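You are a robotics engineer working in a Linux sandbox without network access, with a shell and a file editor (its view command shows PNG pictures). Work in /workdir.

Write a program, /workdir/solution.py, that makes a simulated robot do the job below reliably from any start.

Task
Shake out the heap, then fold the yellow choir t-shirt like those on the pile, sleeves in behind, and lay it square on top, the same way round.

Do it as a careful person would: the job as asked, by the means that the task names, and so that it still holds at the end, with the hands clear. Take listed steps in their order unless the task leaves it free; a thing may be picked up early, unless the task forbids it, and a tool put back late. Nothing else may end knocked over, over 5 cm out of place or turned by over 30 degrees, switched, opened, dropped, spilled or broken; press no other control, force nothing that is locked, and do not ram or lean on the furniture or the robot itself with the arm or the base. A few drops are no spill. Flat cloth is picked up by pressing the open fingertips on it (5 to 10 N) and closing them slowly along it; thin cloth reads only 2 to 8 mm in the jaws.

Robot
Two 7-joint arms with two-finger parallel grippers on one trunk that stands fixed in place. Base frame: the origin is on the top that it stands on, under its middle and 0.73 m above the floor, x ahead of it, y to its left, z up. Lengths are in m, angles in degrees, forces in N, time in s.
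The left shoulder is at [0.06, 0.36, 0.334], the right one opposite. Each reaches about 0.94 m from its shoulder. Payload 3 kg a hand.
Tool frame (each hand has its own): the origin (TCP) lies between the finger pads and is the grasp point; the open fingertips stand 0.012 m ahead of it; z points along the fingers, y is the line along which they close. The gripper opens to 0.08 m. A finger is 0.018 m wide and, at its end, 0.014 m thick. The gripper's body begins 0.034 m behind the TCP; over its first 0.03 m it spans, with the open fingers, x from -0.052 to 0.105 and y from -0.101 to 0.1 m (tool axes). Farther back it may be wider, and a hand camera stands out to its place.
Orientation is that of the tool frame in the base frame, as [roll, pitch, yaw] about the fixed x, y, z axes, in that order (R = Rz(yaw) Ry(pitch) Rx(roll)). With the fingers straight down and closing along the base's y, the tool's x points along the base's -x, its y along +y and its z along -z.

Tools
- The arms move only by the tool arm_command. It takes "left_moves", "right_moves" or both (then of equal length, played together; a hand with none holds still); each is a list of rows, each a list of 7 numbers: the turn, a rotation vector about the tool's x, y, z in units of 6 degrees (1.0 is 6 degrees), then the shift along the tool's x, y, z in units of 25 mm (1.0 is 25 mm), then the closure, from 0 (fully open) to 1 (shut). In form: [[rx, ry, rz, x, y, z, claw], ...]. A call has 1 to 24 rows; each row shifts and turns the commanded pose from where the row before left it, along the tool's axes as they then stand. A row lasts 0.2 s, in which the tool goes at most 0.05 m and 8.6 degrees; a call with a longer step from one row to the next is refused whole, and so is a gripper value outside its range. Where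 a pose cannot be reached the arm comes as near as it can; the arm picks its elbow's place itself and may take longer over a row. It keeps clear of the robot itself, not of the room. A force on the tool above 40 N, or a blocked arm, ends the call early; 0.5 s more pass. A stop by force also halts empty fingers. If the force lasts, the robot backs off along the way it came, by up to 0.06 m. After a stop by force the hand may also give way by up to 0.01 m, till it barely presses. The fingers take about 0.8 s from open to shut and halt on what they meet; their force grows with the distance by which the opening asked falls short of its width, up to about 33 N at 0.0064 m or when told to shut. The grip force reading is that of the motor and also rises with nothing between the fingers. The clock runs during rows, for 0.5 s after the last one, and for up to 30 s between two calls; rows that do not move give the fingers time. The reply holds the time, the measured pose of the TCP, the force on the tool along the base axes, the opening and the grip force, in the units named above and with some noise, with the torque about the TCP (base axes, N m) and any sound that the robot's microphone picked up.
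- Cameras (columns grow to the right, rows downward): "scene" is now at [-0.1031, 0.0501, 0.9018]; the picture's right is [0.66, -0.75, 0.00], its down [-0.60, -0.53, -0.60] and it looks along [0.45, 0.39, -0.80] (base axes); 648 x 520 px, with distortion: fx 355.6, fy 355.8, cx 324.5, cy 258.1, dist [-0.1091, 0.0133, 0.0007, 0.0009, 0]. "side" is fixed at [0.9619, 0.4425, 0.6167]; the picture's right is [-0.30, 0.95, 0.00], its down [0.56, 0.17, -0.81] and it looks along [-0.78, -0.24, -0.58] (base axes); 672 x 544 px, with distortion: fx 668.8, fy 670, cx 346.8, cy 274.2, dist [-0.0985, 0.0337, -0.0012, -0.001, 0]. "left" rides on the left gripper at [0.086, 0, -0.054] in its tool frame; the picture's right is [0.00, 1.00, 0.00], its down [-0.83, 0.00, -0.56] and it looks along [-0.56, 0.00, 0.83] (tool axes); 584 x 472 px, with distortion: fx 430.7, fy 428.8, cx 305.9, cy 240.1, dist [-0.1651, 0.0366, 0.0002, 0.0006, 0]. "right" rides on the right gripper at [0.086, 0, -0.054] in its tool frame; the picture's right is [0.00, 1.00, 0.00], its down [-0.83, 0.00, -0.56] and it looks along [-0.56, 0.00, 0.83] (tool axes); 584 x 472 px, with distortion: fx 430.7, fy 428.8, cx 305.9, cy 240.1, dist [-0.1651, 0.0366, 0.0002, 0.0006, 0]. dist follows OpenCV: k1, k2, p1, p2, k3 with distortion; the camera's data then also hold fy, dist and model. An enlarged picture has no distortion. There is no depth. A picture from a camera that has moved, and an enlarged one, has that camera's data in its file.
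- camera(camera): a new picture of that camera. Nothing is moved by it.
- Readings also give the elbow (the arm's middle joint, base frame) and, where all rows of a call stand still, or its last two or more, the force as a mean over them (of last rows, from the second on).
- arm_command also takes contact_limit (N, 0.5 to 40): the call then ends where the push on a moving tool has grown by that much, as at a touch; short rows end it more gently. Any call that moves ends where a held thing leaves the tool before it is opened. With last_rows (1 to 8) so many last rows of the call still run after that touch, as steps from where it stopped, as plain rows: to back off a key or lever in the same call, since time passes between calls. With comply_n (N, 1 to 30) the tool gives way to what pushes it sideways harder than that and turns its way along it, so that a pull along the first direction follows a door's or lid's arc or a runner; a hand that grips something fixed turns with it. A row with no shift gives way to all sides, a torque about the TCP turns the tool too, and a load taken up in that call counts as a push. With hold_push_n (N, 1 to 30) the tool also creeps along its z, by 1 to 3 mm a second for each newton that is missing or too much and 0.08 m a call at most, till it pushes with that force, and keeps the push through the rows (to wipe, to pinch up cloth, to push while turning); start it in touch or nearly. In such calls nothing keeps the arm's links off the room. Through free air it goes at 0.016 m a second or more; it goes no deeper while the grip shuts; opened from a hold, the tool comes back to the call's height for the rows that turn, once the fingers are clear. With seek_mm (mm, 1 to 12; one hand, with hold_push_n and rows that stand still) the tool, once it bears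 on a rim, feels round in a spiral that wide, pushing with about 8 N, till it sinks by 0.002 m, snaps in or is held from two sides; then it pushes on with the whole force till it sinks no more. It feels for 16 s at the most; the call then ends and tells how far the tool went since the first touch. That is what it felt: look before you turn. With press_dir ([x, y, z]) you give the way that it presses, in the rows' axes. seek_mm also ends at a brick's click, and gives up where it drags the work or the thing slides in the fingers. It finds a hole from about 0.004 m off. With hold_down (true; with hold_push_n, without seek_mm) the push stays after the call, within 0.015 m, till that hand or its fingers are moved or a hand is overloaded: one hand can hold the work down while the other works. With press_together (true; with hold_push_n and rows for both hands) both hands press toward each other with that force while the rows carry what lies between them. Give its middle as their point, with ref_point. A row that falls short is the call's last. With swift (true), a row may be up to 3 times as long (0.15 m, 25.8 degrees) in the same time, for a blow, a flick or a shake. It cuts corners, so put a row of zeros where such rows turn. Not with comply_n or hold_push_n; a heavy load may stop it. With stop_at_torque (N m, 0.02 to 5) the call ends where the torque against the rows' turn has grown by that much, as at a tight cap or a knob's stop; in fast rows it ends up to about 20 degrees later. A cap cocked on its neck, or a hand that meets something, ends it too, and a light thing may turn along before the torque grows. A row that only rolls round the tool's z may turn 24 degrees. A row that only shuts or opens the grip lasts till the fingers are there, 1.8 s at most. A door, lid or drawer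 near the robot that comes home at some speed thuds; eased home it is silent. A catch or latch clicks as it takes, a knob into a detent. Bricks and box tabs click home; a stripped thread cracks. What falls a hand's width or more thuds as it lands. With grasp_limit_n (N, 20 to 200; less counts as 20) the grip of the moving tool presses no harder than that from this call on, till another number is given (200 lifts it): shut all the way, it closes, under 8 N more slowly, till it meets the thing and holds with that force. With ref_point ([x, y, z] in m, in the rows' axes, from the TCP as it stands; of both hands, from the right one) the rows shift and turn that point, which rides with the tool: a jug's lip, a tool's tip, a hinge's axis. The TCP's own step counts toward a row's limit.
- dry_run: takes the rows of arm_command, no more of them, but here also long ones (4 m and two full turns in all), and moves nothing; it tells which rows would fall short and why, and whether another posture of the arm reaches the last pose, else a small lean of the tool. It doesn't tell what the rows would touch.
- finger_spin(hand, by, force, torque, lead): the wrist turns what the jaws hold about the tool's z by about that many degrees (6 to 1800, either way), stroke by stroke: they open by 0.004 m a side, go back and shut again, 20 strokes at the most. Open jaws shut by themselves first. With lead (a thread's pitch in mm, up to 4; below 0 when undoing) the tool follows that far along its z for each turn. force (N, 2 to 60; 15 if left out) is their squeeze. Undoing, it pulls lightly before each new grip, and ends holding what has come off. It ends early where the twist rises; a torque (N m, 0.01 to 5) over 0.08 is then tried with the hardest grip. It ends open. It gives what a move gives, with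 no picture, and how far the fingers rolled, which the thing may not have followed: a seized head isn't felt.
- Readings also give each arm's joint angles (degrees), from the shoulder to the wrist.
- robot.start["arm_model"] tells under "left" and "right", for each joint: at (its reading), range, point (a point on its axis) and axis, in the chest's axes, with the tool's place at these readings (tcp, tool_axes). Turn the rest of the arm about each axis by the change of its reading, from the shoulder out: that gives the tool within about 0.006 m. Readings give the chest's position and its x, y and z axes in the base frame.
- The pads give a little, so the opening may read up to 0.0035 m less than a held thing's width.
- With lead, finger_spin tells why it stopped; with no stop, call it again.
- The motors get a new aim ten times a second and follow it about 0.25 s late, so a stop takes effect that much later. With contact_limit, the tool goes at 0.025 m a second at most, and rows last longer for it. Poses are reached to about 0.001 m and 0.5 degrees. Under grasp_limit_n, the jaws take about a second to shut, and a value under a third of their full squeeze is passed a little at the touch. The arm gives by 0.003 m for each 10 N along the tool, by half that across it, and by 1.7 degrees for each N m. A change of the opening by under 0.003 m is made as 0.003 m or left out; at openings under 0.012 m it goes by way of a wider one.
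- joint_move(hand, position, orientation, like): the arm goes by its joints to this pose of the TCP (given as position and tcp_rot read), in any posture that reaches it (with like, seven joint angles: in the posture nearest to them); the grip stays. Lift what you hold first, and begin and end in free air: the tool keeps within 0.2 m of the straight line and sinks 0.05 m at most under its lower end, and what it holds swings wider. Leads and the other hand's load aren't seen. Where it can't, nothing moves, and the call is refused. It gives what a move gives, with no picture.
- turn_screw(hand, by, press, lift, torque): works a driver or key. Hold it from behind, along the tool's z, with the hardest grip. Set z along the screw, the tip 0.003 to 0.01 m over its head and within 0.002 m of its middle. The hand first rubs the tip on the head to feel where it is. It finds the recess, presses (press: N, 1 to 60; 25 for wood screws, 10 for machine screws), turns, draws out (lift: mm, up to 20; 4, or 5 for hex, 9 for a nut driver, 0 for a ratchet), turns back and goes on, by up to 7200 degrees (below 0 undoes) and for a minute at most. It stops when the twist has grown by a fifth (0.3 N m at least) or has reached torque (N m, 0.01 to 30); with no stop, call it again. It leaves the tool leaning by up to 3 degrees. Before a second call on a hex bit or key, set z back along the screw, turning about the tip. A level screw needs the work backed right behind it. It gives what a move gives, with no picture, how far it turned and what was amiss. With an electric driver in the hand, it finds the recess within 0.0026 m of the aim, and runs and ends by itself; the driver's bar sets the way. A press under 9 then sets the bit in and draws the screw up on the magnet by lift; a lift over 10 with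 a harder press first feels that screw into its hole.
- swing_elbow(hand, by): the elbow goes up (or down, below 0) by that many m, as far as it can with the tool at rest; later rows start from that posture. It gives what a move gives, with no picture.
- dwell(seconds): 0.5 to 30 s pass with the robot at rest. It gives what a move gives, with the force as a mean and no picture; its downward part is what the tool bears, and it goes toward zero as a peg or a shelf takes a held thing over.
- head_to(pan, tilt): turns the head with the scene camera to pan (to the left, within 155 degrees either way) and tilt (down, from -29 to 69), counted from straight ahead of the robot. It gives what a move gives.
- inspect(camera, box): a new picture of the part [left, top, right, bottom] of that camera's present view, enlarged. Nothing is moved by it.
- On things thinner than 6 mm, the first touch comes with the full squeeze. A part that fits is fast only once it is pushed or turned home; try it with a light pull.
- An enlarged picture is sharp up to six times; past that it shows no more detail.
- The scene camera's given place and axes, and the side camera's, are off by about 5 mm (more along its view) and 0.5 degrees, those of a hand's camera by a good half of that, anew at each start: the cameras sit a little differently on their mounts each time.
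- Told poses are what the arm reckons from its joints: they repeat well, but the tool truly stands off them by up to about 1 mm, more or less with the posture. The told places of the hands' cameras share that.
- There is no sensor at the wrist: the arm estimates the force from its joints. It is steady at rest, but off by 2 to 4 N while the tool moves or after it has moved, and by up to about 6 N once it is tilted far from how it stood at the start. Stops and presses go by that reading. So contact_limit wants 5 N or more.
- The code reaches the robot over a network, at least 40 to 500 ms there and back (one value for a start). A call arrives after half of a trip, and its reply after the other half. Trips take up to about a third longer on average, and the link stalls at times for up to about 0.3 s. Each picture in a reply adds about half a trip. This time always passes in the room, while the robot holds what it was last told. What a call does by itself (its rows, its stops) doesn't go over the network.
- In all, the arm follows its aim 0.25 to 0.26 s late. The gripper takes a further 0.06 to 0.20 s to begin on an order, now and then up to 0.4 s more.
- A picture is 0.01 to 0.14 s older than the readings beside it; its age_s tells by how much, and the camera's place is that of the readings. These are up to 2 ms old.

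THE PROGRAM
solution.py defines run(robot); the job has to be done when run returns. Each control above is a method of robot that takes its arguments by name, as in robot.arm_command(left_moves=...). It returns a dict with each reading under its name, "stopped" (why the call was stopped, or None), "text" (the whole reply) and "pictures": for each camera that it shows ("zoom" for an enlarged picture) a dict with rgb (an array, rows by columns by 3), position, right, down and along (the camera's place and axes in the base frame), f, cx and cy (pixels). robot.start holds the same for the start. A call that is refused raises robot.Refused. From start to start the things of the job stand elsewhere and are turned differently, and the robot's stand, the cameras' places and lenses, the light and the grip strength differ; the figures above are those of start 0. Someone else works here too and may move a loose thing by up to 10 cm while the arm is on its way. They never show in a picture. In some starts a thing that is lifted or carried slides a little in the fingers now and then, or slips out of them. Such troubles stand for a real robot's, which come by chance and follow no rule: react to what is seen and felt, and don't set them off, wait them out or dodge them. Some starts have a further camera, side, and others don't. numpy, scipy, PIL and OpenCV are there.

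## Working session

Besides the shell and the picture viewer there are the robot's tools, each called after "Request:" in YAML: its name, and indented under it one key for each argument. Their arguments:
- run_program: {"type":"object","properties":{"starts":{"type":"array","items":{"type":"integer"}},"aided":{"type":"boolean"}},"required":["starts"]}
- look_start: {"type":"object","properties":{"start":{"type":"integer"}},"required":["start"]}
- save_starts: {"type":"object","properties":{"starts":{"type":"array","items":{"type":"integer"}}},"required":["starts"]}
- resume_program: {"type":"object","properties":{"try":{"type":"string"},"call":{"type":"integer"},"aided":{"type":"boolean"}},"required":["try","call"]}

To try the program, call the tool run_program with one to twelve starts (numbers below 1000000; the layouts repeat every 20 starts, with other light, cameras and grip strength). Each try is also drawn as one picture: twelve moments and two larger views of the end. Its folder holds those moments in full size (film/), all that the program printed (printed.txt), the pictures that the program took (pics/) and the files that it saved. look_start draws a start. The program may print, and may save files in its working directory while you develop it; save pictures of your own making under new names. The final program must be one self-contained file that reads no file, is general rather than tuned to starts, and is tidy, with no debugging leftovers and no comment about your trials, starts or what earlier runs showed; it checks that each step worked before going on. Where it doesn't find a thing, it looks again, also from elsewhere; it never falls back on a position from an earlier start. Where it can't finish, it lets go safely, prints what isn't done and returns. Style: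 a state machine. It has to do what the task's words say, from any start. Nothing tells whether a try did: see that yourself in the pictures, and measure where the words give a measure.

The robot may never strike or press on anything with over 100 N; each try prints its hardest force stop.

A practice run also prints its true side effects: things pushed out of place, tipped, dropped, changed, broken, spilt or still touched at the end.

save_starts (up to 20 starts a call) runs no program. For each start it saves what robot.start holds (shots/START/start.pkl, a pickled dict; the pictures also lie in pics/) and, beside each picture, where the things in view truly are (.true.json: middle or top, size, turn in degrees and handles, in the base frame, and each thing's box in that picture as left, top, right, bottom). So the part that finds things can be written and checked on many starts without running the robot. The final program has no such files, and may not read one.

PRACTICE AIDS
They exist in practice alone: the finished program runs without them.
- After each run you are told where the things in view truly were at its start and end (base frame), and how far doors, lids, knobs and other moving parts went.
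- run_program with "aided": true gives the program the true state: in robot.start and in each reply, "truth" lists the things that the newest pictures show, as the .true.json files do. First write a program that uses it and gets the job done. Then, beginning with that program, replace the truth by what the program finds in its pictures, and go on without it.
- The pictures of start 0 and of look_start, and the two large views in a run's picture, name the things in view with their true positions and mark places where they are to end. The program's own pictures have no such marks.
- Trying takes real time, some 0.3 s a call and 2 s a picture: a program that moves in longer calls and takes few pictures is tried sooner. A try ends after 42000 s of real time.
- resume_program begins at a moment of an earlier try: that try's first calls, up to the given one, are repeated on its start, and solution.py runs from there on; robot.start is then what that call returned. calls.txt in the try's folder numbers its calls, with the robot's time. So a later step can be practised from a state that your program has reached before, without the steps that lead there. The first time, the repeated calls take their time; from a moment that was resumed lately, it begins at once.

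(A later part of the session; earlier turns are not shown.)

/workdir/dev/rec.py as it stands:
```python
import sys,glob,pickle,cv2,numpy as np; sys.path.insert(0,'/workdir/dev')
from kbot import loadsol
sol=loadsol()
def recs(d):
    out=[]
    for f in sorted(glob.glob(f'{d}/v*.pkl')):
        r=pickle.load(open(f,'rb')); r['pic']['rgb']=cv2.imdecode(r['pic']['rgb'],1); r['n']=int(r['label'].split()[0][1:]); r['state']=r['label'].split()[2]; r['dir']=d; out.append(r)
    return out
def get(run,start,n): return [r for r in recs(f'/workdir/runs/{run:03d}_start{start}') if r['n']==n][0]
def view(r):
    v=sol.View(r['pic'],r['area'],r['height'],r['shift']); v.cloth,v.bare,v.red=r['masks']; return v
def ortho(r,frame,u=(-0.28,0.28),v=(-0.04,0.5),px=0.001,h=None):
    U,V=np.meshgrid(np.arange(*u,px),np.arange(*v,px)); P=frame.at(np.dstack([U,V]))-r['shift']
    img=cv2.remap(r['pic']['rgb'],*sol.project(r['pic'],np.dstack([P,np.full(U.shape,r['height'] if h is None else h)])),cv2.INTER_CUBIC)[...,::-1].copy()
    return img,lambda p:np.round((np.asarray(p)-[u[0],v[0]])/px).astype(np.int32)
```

View /workdir/dev/va.png

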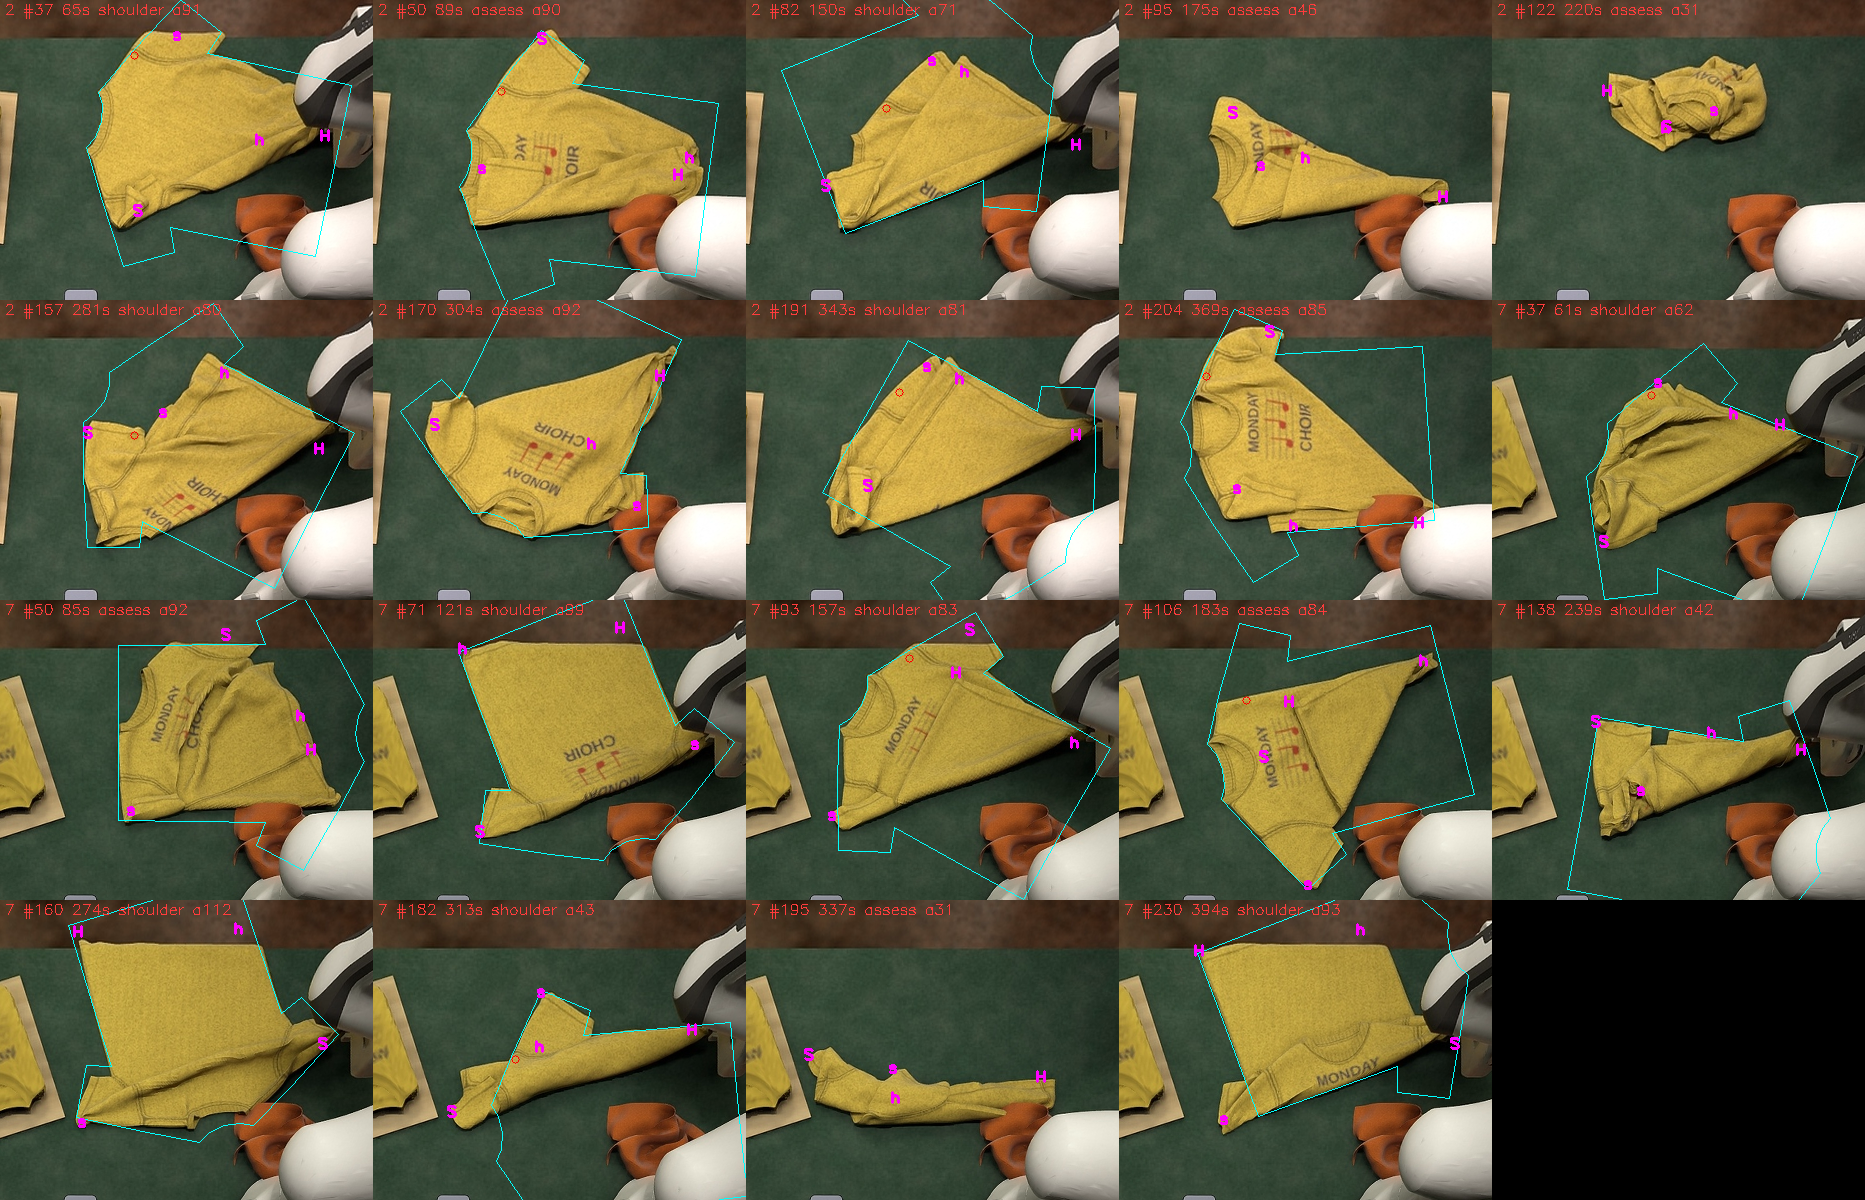

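View /workdir/dev/vb.png

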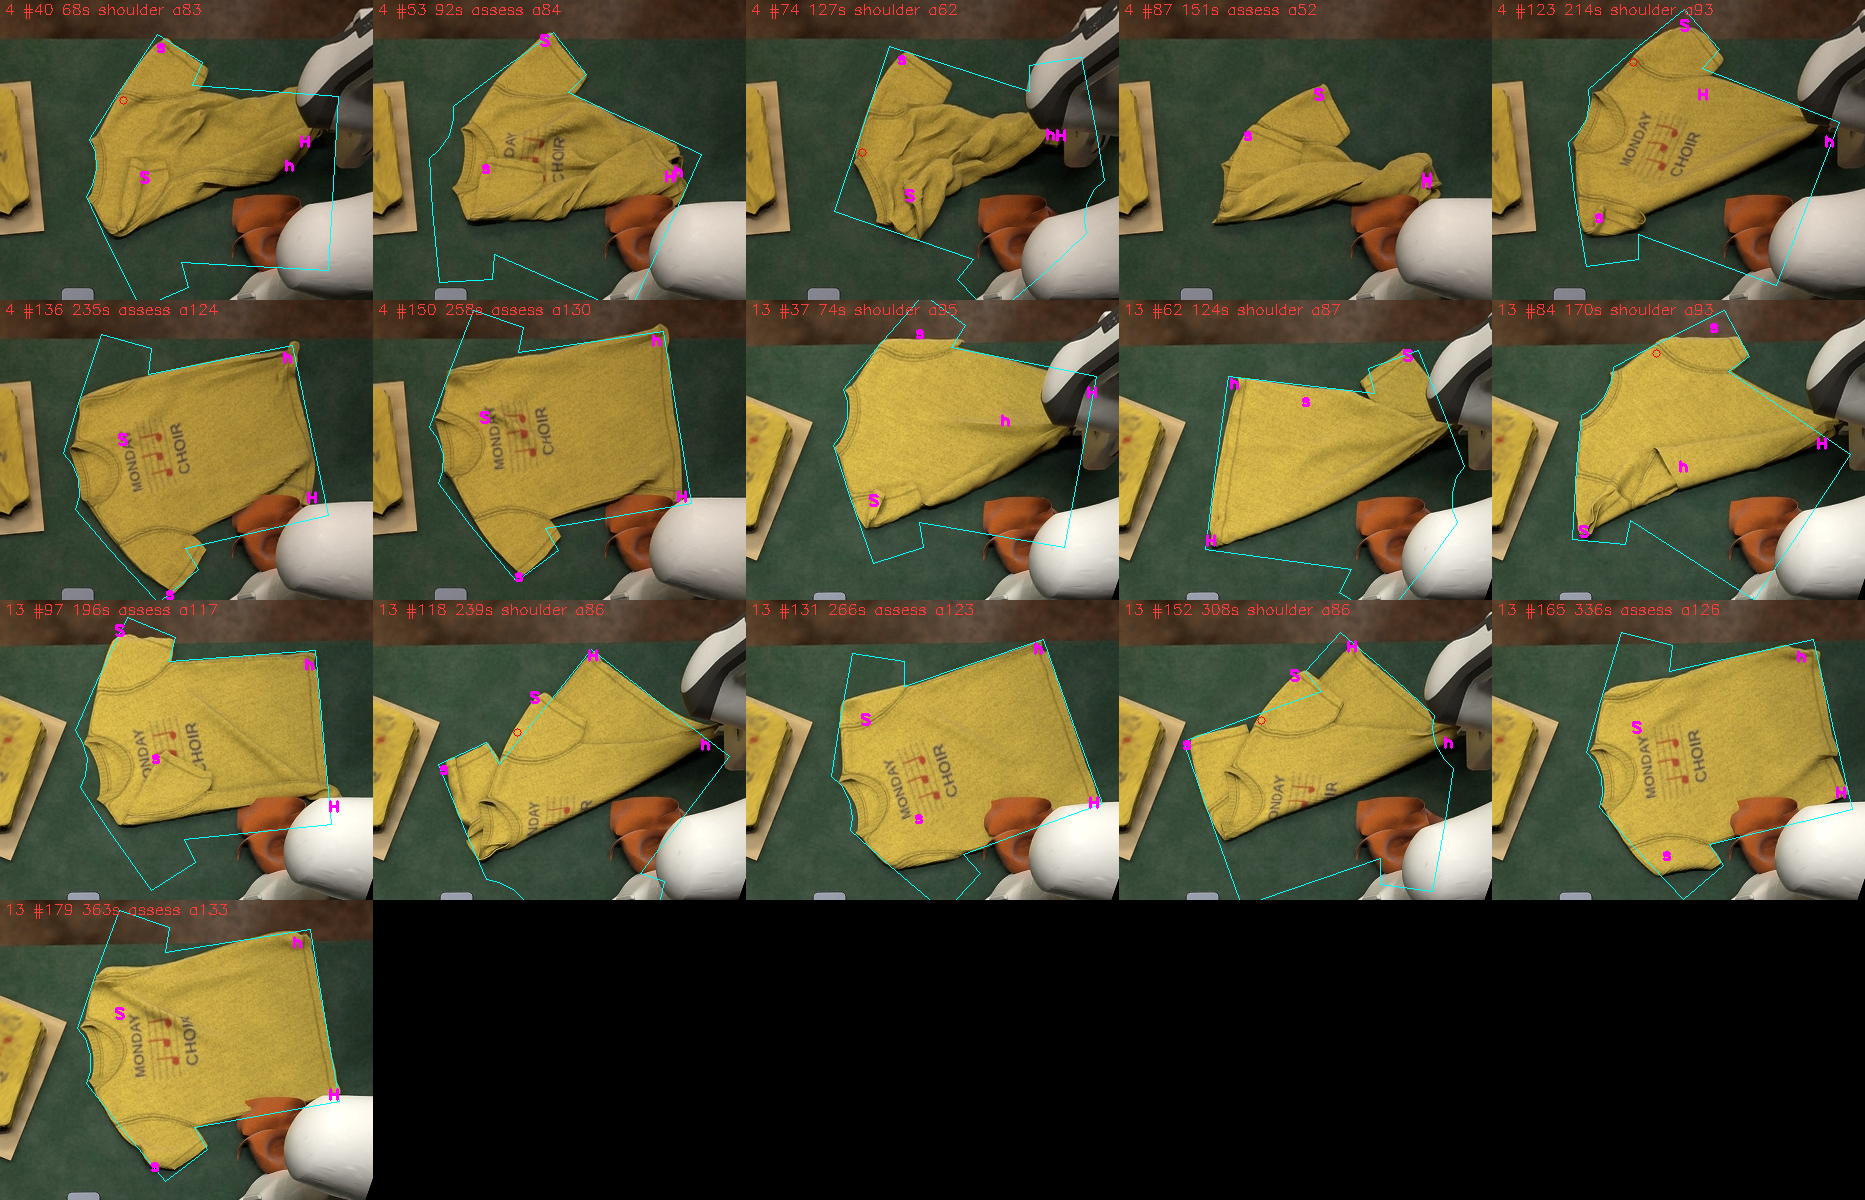

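View /workdir/dev/vc.png

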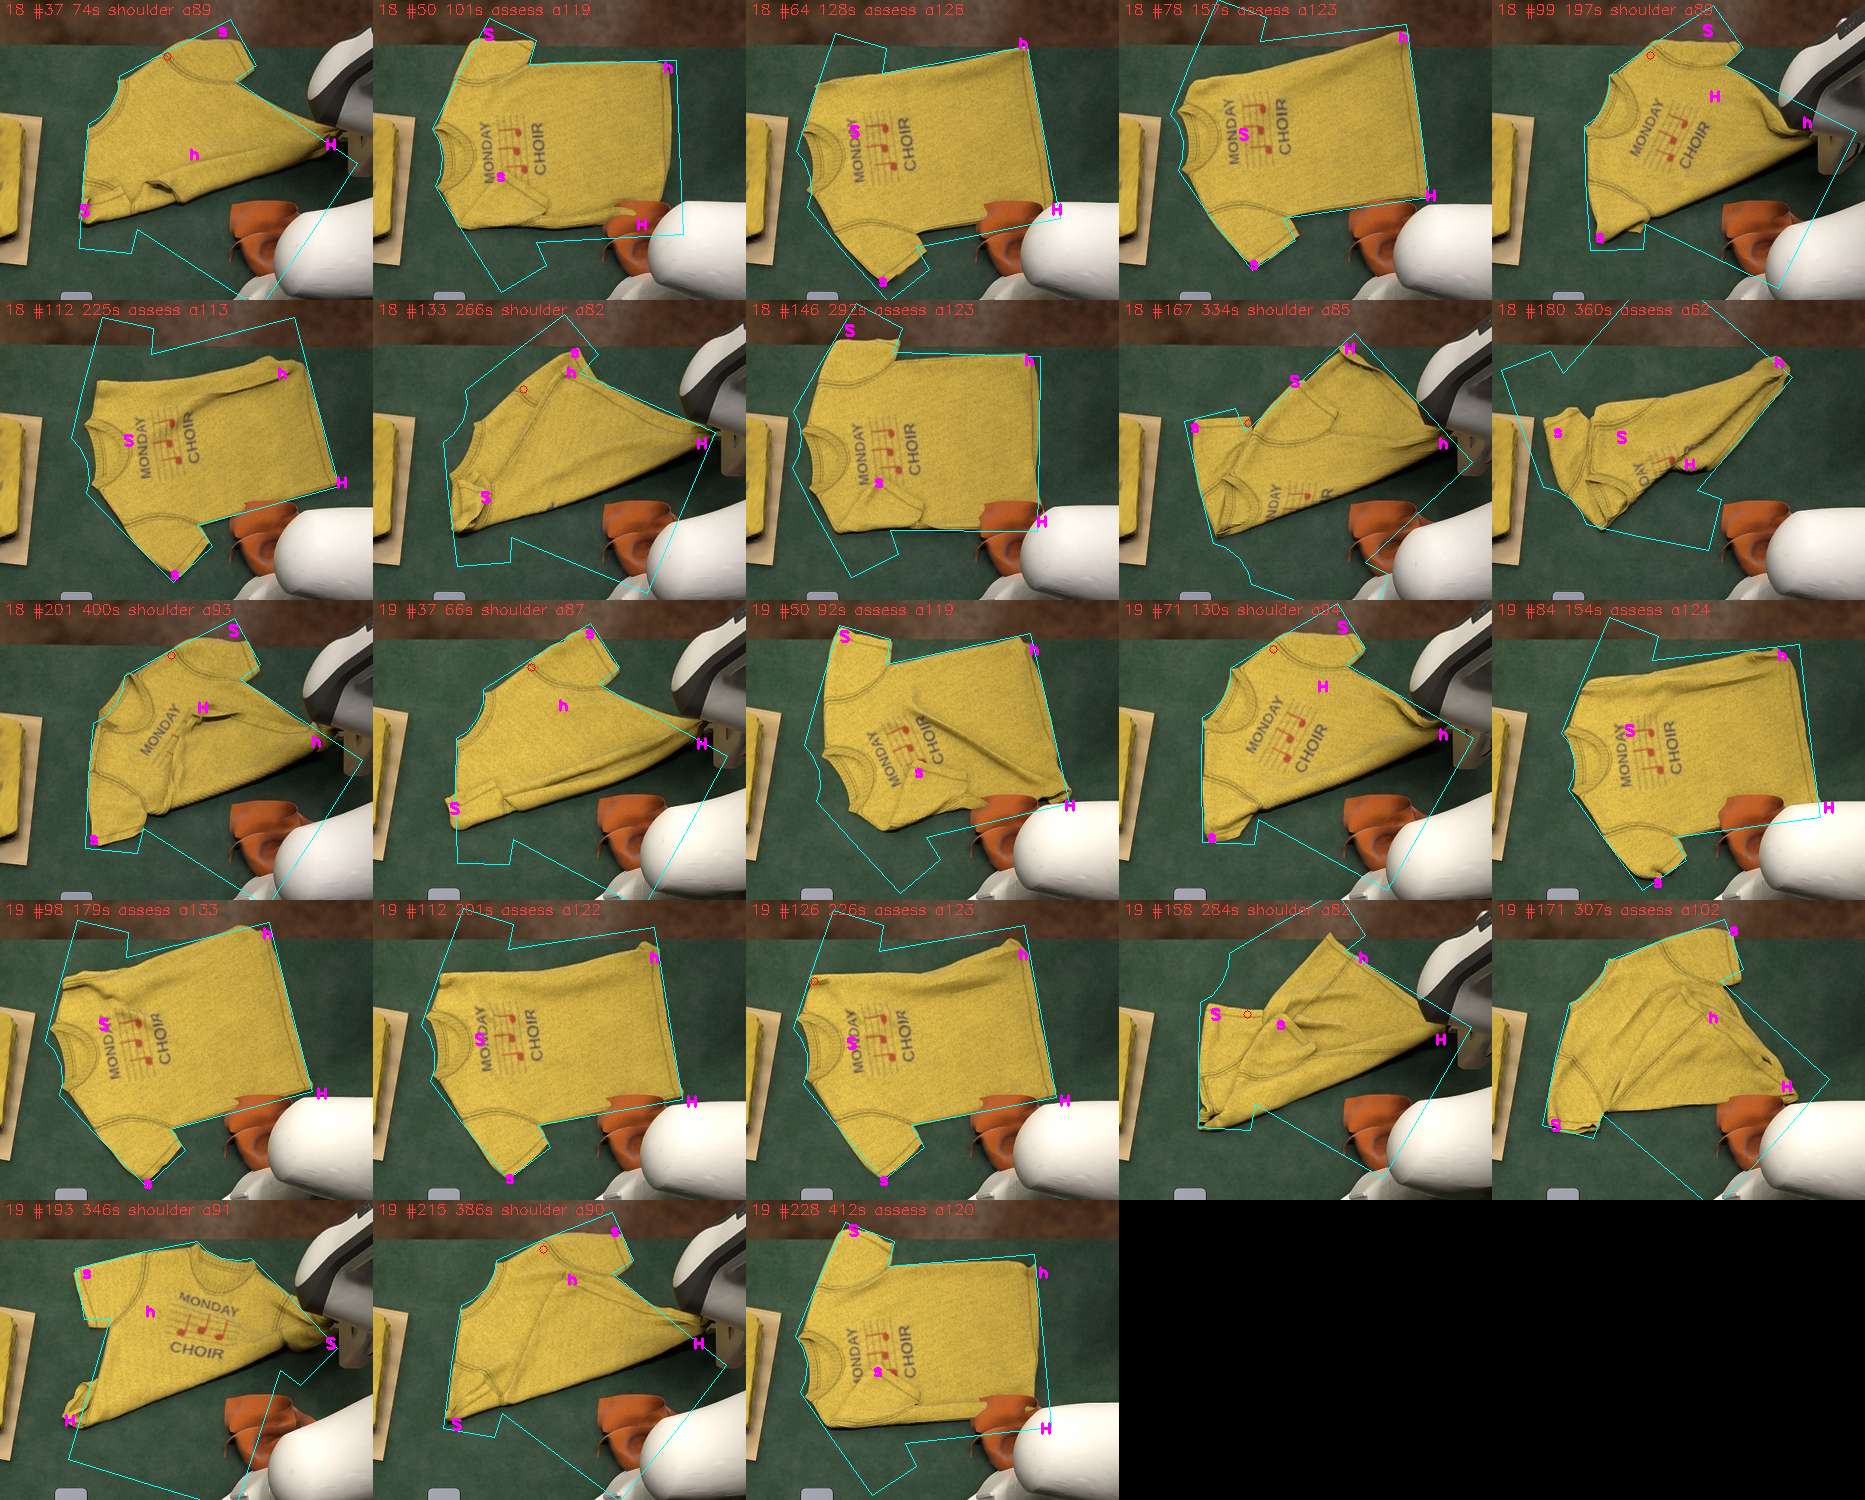

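```bash
cd /workdir; for d in runs/0{08,09,10,11,12,13,14,15,16,17,18}_start*; do echo -n "$d:$(ls $d/v*.pkl 2>/dev/null | wc -l) "; done; echo; cat dev/vis.py; cat dev/collide.py; sed -n 1,80p dev/kin.py; ls runs/009_start0 runs/009_start0/pics | head -40
```

```text
runs/008_start0:0 runs/008_start1:0 runs/008_start2:0 runs/008_start3:0 runs/008_start6:0 runs/008_start8:0 runs/009_start0:0 runs/009_start10:0 runs/009_start13:0 runs/009_start16:0 runs/009_start2:0 runs/009_start5:0 runs/010_start0:0 runs/010_start13:0 runs/010_start6:0 runs/011_start0:0 runs/011_start13:0 runs/011_start6:0 runs/012_start0:0 runs/012_start10:0 runs/012_start13:0 runs/012_start16:0 runs/012_start2:0 runs/012_start5:0 runs/013_start0:23 runs/013_start1:21 runs/013_start10:22 runs/013_start3:24 runs/013_start5:20 runs/013_start8:25 runs/014_start0:3 runs/015_start0:8 runs/016_start0:0 runs/017_start0:8 runs/018_start13:39 runs/018_start18:39 runs/018_start19:45 runs/018_start2:41 runs/018_start4:34 runs/018_start7:45 
import pickle, numpy as np, cv2, json, glob
from PIL import Image
def load(p):
    if p.endswith('.pkl'): return pickle.load(open(p,'rb'))['pic']
    d=json.load(open(p[:-4]+'.json')); d={k:(np.array(v) if isinstance(v,list) else v) for k,v in d.items()}
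    d['rgb']=np.array(Image.open(p).convert('RGB')); return d
def project(pic,P):
    P=np.asarray(P,float)-pic['position']
    z=P@pic['along']; x=P@pic['right']/z; y=P@pic['down']/z
    if pic.get('dist') is not None:
        k1,k2,p1,p2,k3=pic['dist']; r2=x*x+y*y; s=1+k1*r2+k2*r2*r2+k3*r2**3
        x,y=x*s+2*p1*x*y+p2*(r2+2*x*x), y*s+p1*(r2+2*y*y)+2*p2*x*y
    return np.stack([pic['f']*x+pic['cx'],pic.get('fy',pic['f'])*y+pic['cy']],-1)
def top(pic,x0,x1,y0,y1,res=0.002,z=0.0,grid=True):
    xs=np.arange(x1,x0,-res); ys=np.arange(y1,y0,-res)
    X,Y=np.meshgrid(xs,ys,indexing='ij')
    uv=project(pic,np.stack([X,Y,np.full_like(X,z)],-1)).astype(np.float32)
    im=cv2.remap(pic['rgb'],uv[...,0],uv[...,1],cv2.INTER_CUBIC)
    if grid:
        for x in np.arange(np.ceil(x0*10)/10,x1,0.1):
            r=int(round((x1-x)/res)); im[r:r+1,::4]=255; cv2.putText(im,f'{x:.1f}',(2,r-2),0,0.35,(255,255,255))
        for y in np.arange(np.ceil(y0*10)/10,y1,0.1):
            c=int(round((y1-y)/res)); im[::4,c:c+1]=255; cv2.putText(im,f'{y:.1f}',(c+2,10),0,0.35,(255,255,255))
    return im
def tile(ims,cols,labels=None):
    h=max(i.shape[0] for i in ims); w=max(i.shape[1] for i in ims)
    rows=(len(ims)+cols-1)//cols
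    W=np.zeros((h*rows,w*cols,3),np.uint8)
    for k,i in enumerate(ims):
        i=np.ascontiguousarray(i if i.ndim==3 else np.stack([i]*3,-1))
        if labels: cv2.putText(i,str(labels[k]),(4,14),0,0.5,(255,60,60),1)
        W[(k//cols)*h:(k//cols)*h+i.shape[0],(k%cols)*w:(k%cols)*w+i.shape[1]]=i
    return W
def save(im,p='/workdir/dev/v.png'): Image.fromarray(im).save(p)
def shot(path,x0=0.06,x1=0.62,y0=-0.50,y1=0.10,res=0.001,z=0.003,grid=True):
    D=pickle.load(open(path,'rb'))
    im=top(D['pic'],x0,x1,y0,y1,res=res,z=z,grid=grid)
    for T in [t for t in (D.get('truth') or []) if t['name'].startswith('yellow')]:
        for k,p in enumerate(T['own_corners']+[T['neck']]):
            c=(int((y1-p[1])/res),int((x1-p[0])/res)); cv2.circle(im,c,3,(255,0,255),1); cv2.putText(im,'HhSsN'[k],(c[0]+5,c[1]),0,0.5,(255,0,255),1)
    return im
import numpy as np
def capsules(a,q=None):
    x,M,P,A=a.fk(a.q if q is None else q); sh,el,wr=P[0],P[3],P[4]; sg=-1 if a.h=='left' else 1
    fa=A[4]*np.sign(A[4]@(wr-el)); side=A[5]*sg; fl=x-M[:,2]*0.10; top=x-M[:,2]*0.235
    return [([*sh[:2],0.05],sh,0.065),(sh-A[1]*0.055,sh+A[1]*0.055,0.062),(sh,P[2],0.06),(el-A[3]*0.05,el+A[3]*0.05,0.06),(wr-fa*0.38,wr-fa*0.2,0.058),
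            (wr-fa*0.2+side*0.04,wr+side*0.07,0.045),(wr,top,0.05),(top,fl,0.045),(x-M[:,2]*0.065-M[:,1]*0.07,x-M[:,2]*0.065+M[:,1]*0.07,0.04),(x-M[:,2]*0.065,x-M[:,2]*0.065+M[:,0]*0.08,0.03),(x,x-M[:,2]*0.04,0.015)]
U=np.linspace(0,1,7)[:,None]
def balls(C): return np.array([np.array(a)*(1-U)+np.array(b)*U for a,b,r in C]),np.array([r for a,b,r in C])
def clearance(l,r,margin=0.022):
    A,ra=balls(capsules(l)); B,rb=balls(capsules(r))
    D=np.linalg.norm(A[:,None,:,None]-B[None,:,None],axis=-1).min((2,3))-ra[:,None]-rb-margin
    return D.min(),tuple(int(v) for v in np.unravel_index(D.argmin(),D.shape))
def own(a):
    A,r=balls(capsules(a)); D=np.linalg.norm(A[:2,None,:,None]-A[None,5:,None],axis=-1).min((2,3))-r[:2,None]-r[5:]
    return D.min(),tuple(int(v) for v in np.unravel_index(D.argmin(),D.shape))
def room(a):
    x,M,P,A=a.fk(a.q); E=np.array([P[3]+A[3]*0.05,P[3]-A[3]*0.05,P[2],P[2]*0.3+P[0]*0.7]); sh=np.linalg.norm(np.maximum(np.maximum([-0.3,-1.5,0.45]-E,E-[-0.06,-0.69,0.62]),0),axis=1).min()-0.06
    return E[:,0].min()+0.25-0.06,sh
import pickle, numpy as np
from scipy.spatial.transform import Rotation as Rot
S0=pickle.load(open('/workdir/shots/0/start.pkl','rb'))
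def rod(a,t):
    x,y,z=a; c,s=np.cos(t),np.sin(t); C=1-c
    return np.array([[c+x*x*C,x*y*C-z*s,x*z*C+y*s],[y*x*C+z*s,c+y*y*C,y*z*C-x*s],[z*x*C-y*s,z*y*C+x*s,c+z*z*C]])
class Arm:
    def __init__(s,h,start=S0):
        m=start['arm_model'][h]; s.h=h
        s.q0=np.radians(m['at']); s.lim=np.radians(m['range'])
        s.pt=np.array(m['point'])+[0,0,0.334]; s.ax=np.array(m['axis'],float); s.ax/=np.linalg.norm(s.ax,axis=1)[:,None]
        s.tcp=np.array(m['tcp'])+[0,0,0.334]; s.R0=Rot.from_euler('xyz',start[h+'_tcp_rot'],degrees=True).as_matrix()
        s.q=s.q0.copy()
    def fk(s,q):
        R=np.eye(3); t=np.zeros(3); P=[];A=[]
        for i in range(7):
            P.append(R@s.pt[i]+t); A.append(R@s.ax[i])
            Ri=rod(s.ax[i],q[i]-s.q0[i]); t=t+R@(s.pt[i]-Ri@s.pt[i]); R=R@Ri
        return R@s.tcp+t,R@s.R0,np.array(P),np.array(A)
    def ik(s,p,R,q=None,it=30,null=0):
        q=(s.q if q is None else q).copy()
        for k in range(it):
            x,M,P,A=s.fk(q); e=np.r_[p-x,0.3*Rot.from_matrix(R@M.T).as_rotvec()]; J=np.vstack([np.cross(A,x-P).T,0.3*A.T]); w=np.ones(7)
            if np.abs(e).max()<1e-4: break
            for _ in range(3):
                Jw=J*w; dq=w*(Jw.T@np.linalg.solve(Jw@Jw.T+1e-4*np.eye(6),e))
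                bad=((q+dq>s.lim[:,1])|(q+dq<s.lim[:,0]))&(w>0.5)
                if not bad.any(): break
                w[bad]=0.01
            m=np.abs(dq).max()
            if m>0.1: dq*=0.1/m
            q=np.clip(q+dq,s.lim[:,0],s.lim[:,1])
        x,M,P,A=s.fk(q)
        return q,np.linalg.norm(p-x),np.degrees(Rot.from_matrix(R@M.T).magnitude()),P
runs/009_start0:
calls.txt
film
film.png
log.txt
pics
printed.txt
solution.py

runs/009_start0/pics:
000_left.json
000_left.png
000_right.json
000_right.png
000_scene.json
000_scene.png
000_side.json
000_side.png
053_left.json
053_left.png
```

```bash
cd /workdir; for d in 009_start0 012_start0 012_start10 008_start1 011_start0; do echo $d; ls runs/$d | head -50 | tr '\n' ' '; echo; ls runs/$d/pics | tr '\n' ' '; echo; done; cat dev/spr.py | head -30; python - <<'E'
import sys; sys.path.insert(0,'dev')
from rec import *
r=get(18,4,150); print(r['truth'])
E
```

```text
009_start0
calls.txt film film.png log.txt pics printed.txt solution.py 
000_left.json 000_left.png 000_right.json 000_right.png 000_scene.json 000_scene.png 000_side.json 000_side.png 053_left.json 053_left.png 
012_start0
calls.pkl calls.txt film film.png log.txt pics printed.txt solution.py 
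000_left.json 000_left.png 000_right.json 000_right.png 000_scene.json 000_scene.png 000_side.json 000_side.png 039_left.json 039_left.png 
012_start10
calls.pkl calls.txt film film.png log.txt pics printed.txt solution.py 
000_left.json 000_left.png 000_right.json 000_right.png 000_scene.json 000_scene.png 000_side.json 000_side.png 039_left.json 039_left.png 
008_start1
calls.txt film film.png log.txt pics printed.txt probes.pkl solution.py 
000_left.json 000_left.png 000_right.json 000_right.png 000_scene.json 000_scene.png 000_side.json 000_side.png 
011_start0
calls.txt film film.png log.txt pics printed.txt solution.py 
000_left.json 000_left.png 000_right.json 000_right.png 000_scene.json 000_scene.png 000_side.json 000_side.png 004_left.json 004_left.png 006_left.json 006_left.png 008_left.json 008_left.png 011_scene.json 011_scene.png 
import sys; sys.path.insert(0,'/workdir/dev')
from rec import *
from vis import top,tile,save
ims=[];labs=[]
px=lambda p:(int((0.12-p[1])/0.0018),int((0.6-p[0])/0.0018))
for d in [x for a in sys.argv[1:] for x in sorted(glob.glob(f'/workdir/runs/{a}_start*'))]:
    C=pickle.load(open(d+'/calls.pkl','rb'))
    for r in recs(d):
        if r['state']=='take_shoulder' and r['area'][0][0]==0.06:
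            v=view(r); im=top(r['pic'],0.1,0.6,-0.55,0.12,res=0.0018,z=0.003,grid=False)
            R=np.array([c for c in C if c[0]<=r['n'] and 'right_position' in c[3]][-1][3]['right_position'])
            P=v.points[v.cloth]; dist=np.hypot(sol.norm(P-R[:2]),R[2]-0.012); ang=np.degrees(np.arctan2(P[:,0]-R[0],P[:,1]-R[1]))
            L=P[np.argmax(P@[-0.6,0.8])]; n=sol.unit(L-R[:2]); n=np.array([n[1],-n[0]]); k=np.argmax((P-R[:2])@n); far=P[k]
            ring=np.abs(dist-0.385)<0.003; sh=P[ring][np.argmax(ang[ring])] if ring.any() else L
            f=v.fit(sol.SHIRT,P.mean(0),0,180,0.12); m=v.match(sol.SHIRT,f).mean()
            cv2.polylines(im,[np.array([px(p) for p in f.at(sol.SHIRT.ring)])],True,(0,255,255),1)
            cv2.circle(im,px(sh),5,(255,0,0),2); cv2.circle(im,px(far),4,(255,255,255),1)
            T=r['truth']
            if T:
                for j,p in enumerate(T['own_corners']+[T['neck']]): cv2.putText(im,'HhSsN'[j],(px(p)[0]-4,px(p)[1]+4),0,0.5,(255,0,255),2)
            ims.append(im); labs.append(d.split('_start')[1]+' '+r['label'][:4]+f' far{dist[k]*1000:.0f} h{(far-R[:2])@n*1000:.0f} a{v.area*1000:.0f} m{m:.2f}')
save(tile(ims,5,labs))
{'name': 'yellow choir t-shirt', 'centre': [0.365, -0.183, 0.005], 'corners': [[0.123, -0.121, 0.008], [0.247, -0.413, 0.002], [0.551, -0.382, 0.016], [0.469, 0.007, 0.026]], 'top_z': 0.027, 'own_corners': [[0.265, -0.414, 0.008], [0.545, -0.368, 0.002], [0.407, -0.059, 0.006], [0.123, -0.121, 0.008]], 'lies_open': 0.86, 'neck': [0.345, 0.016, 0.002]}
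```

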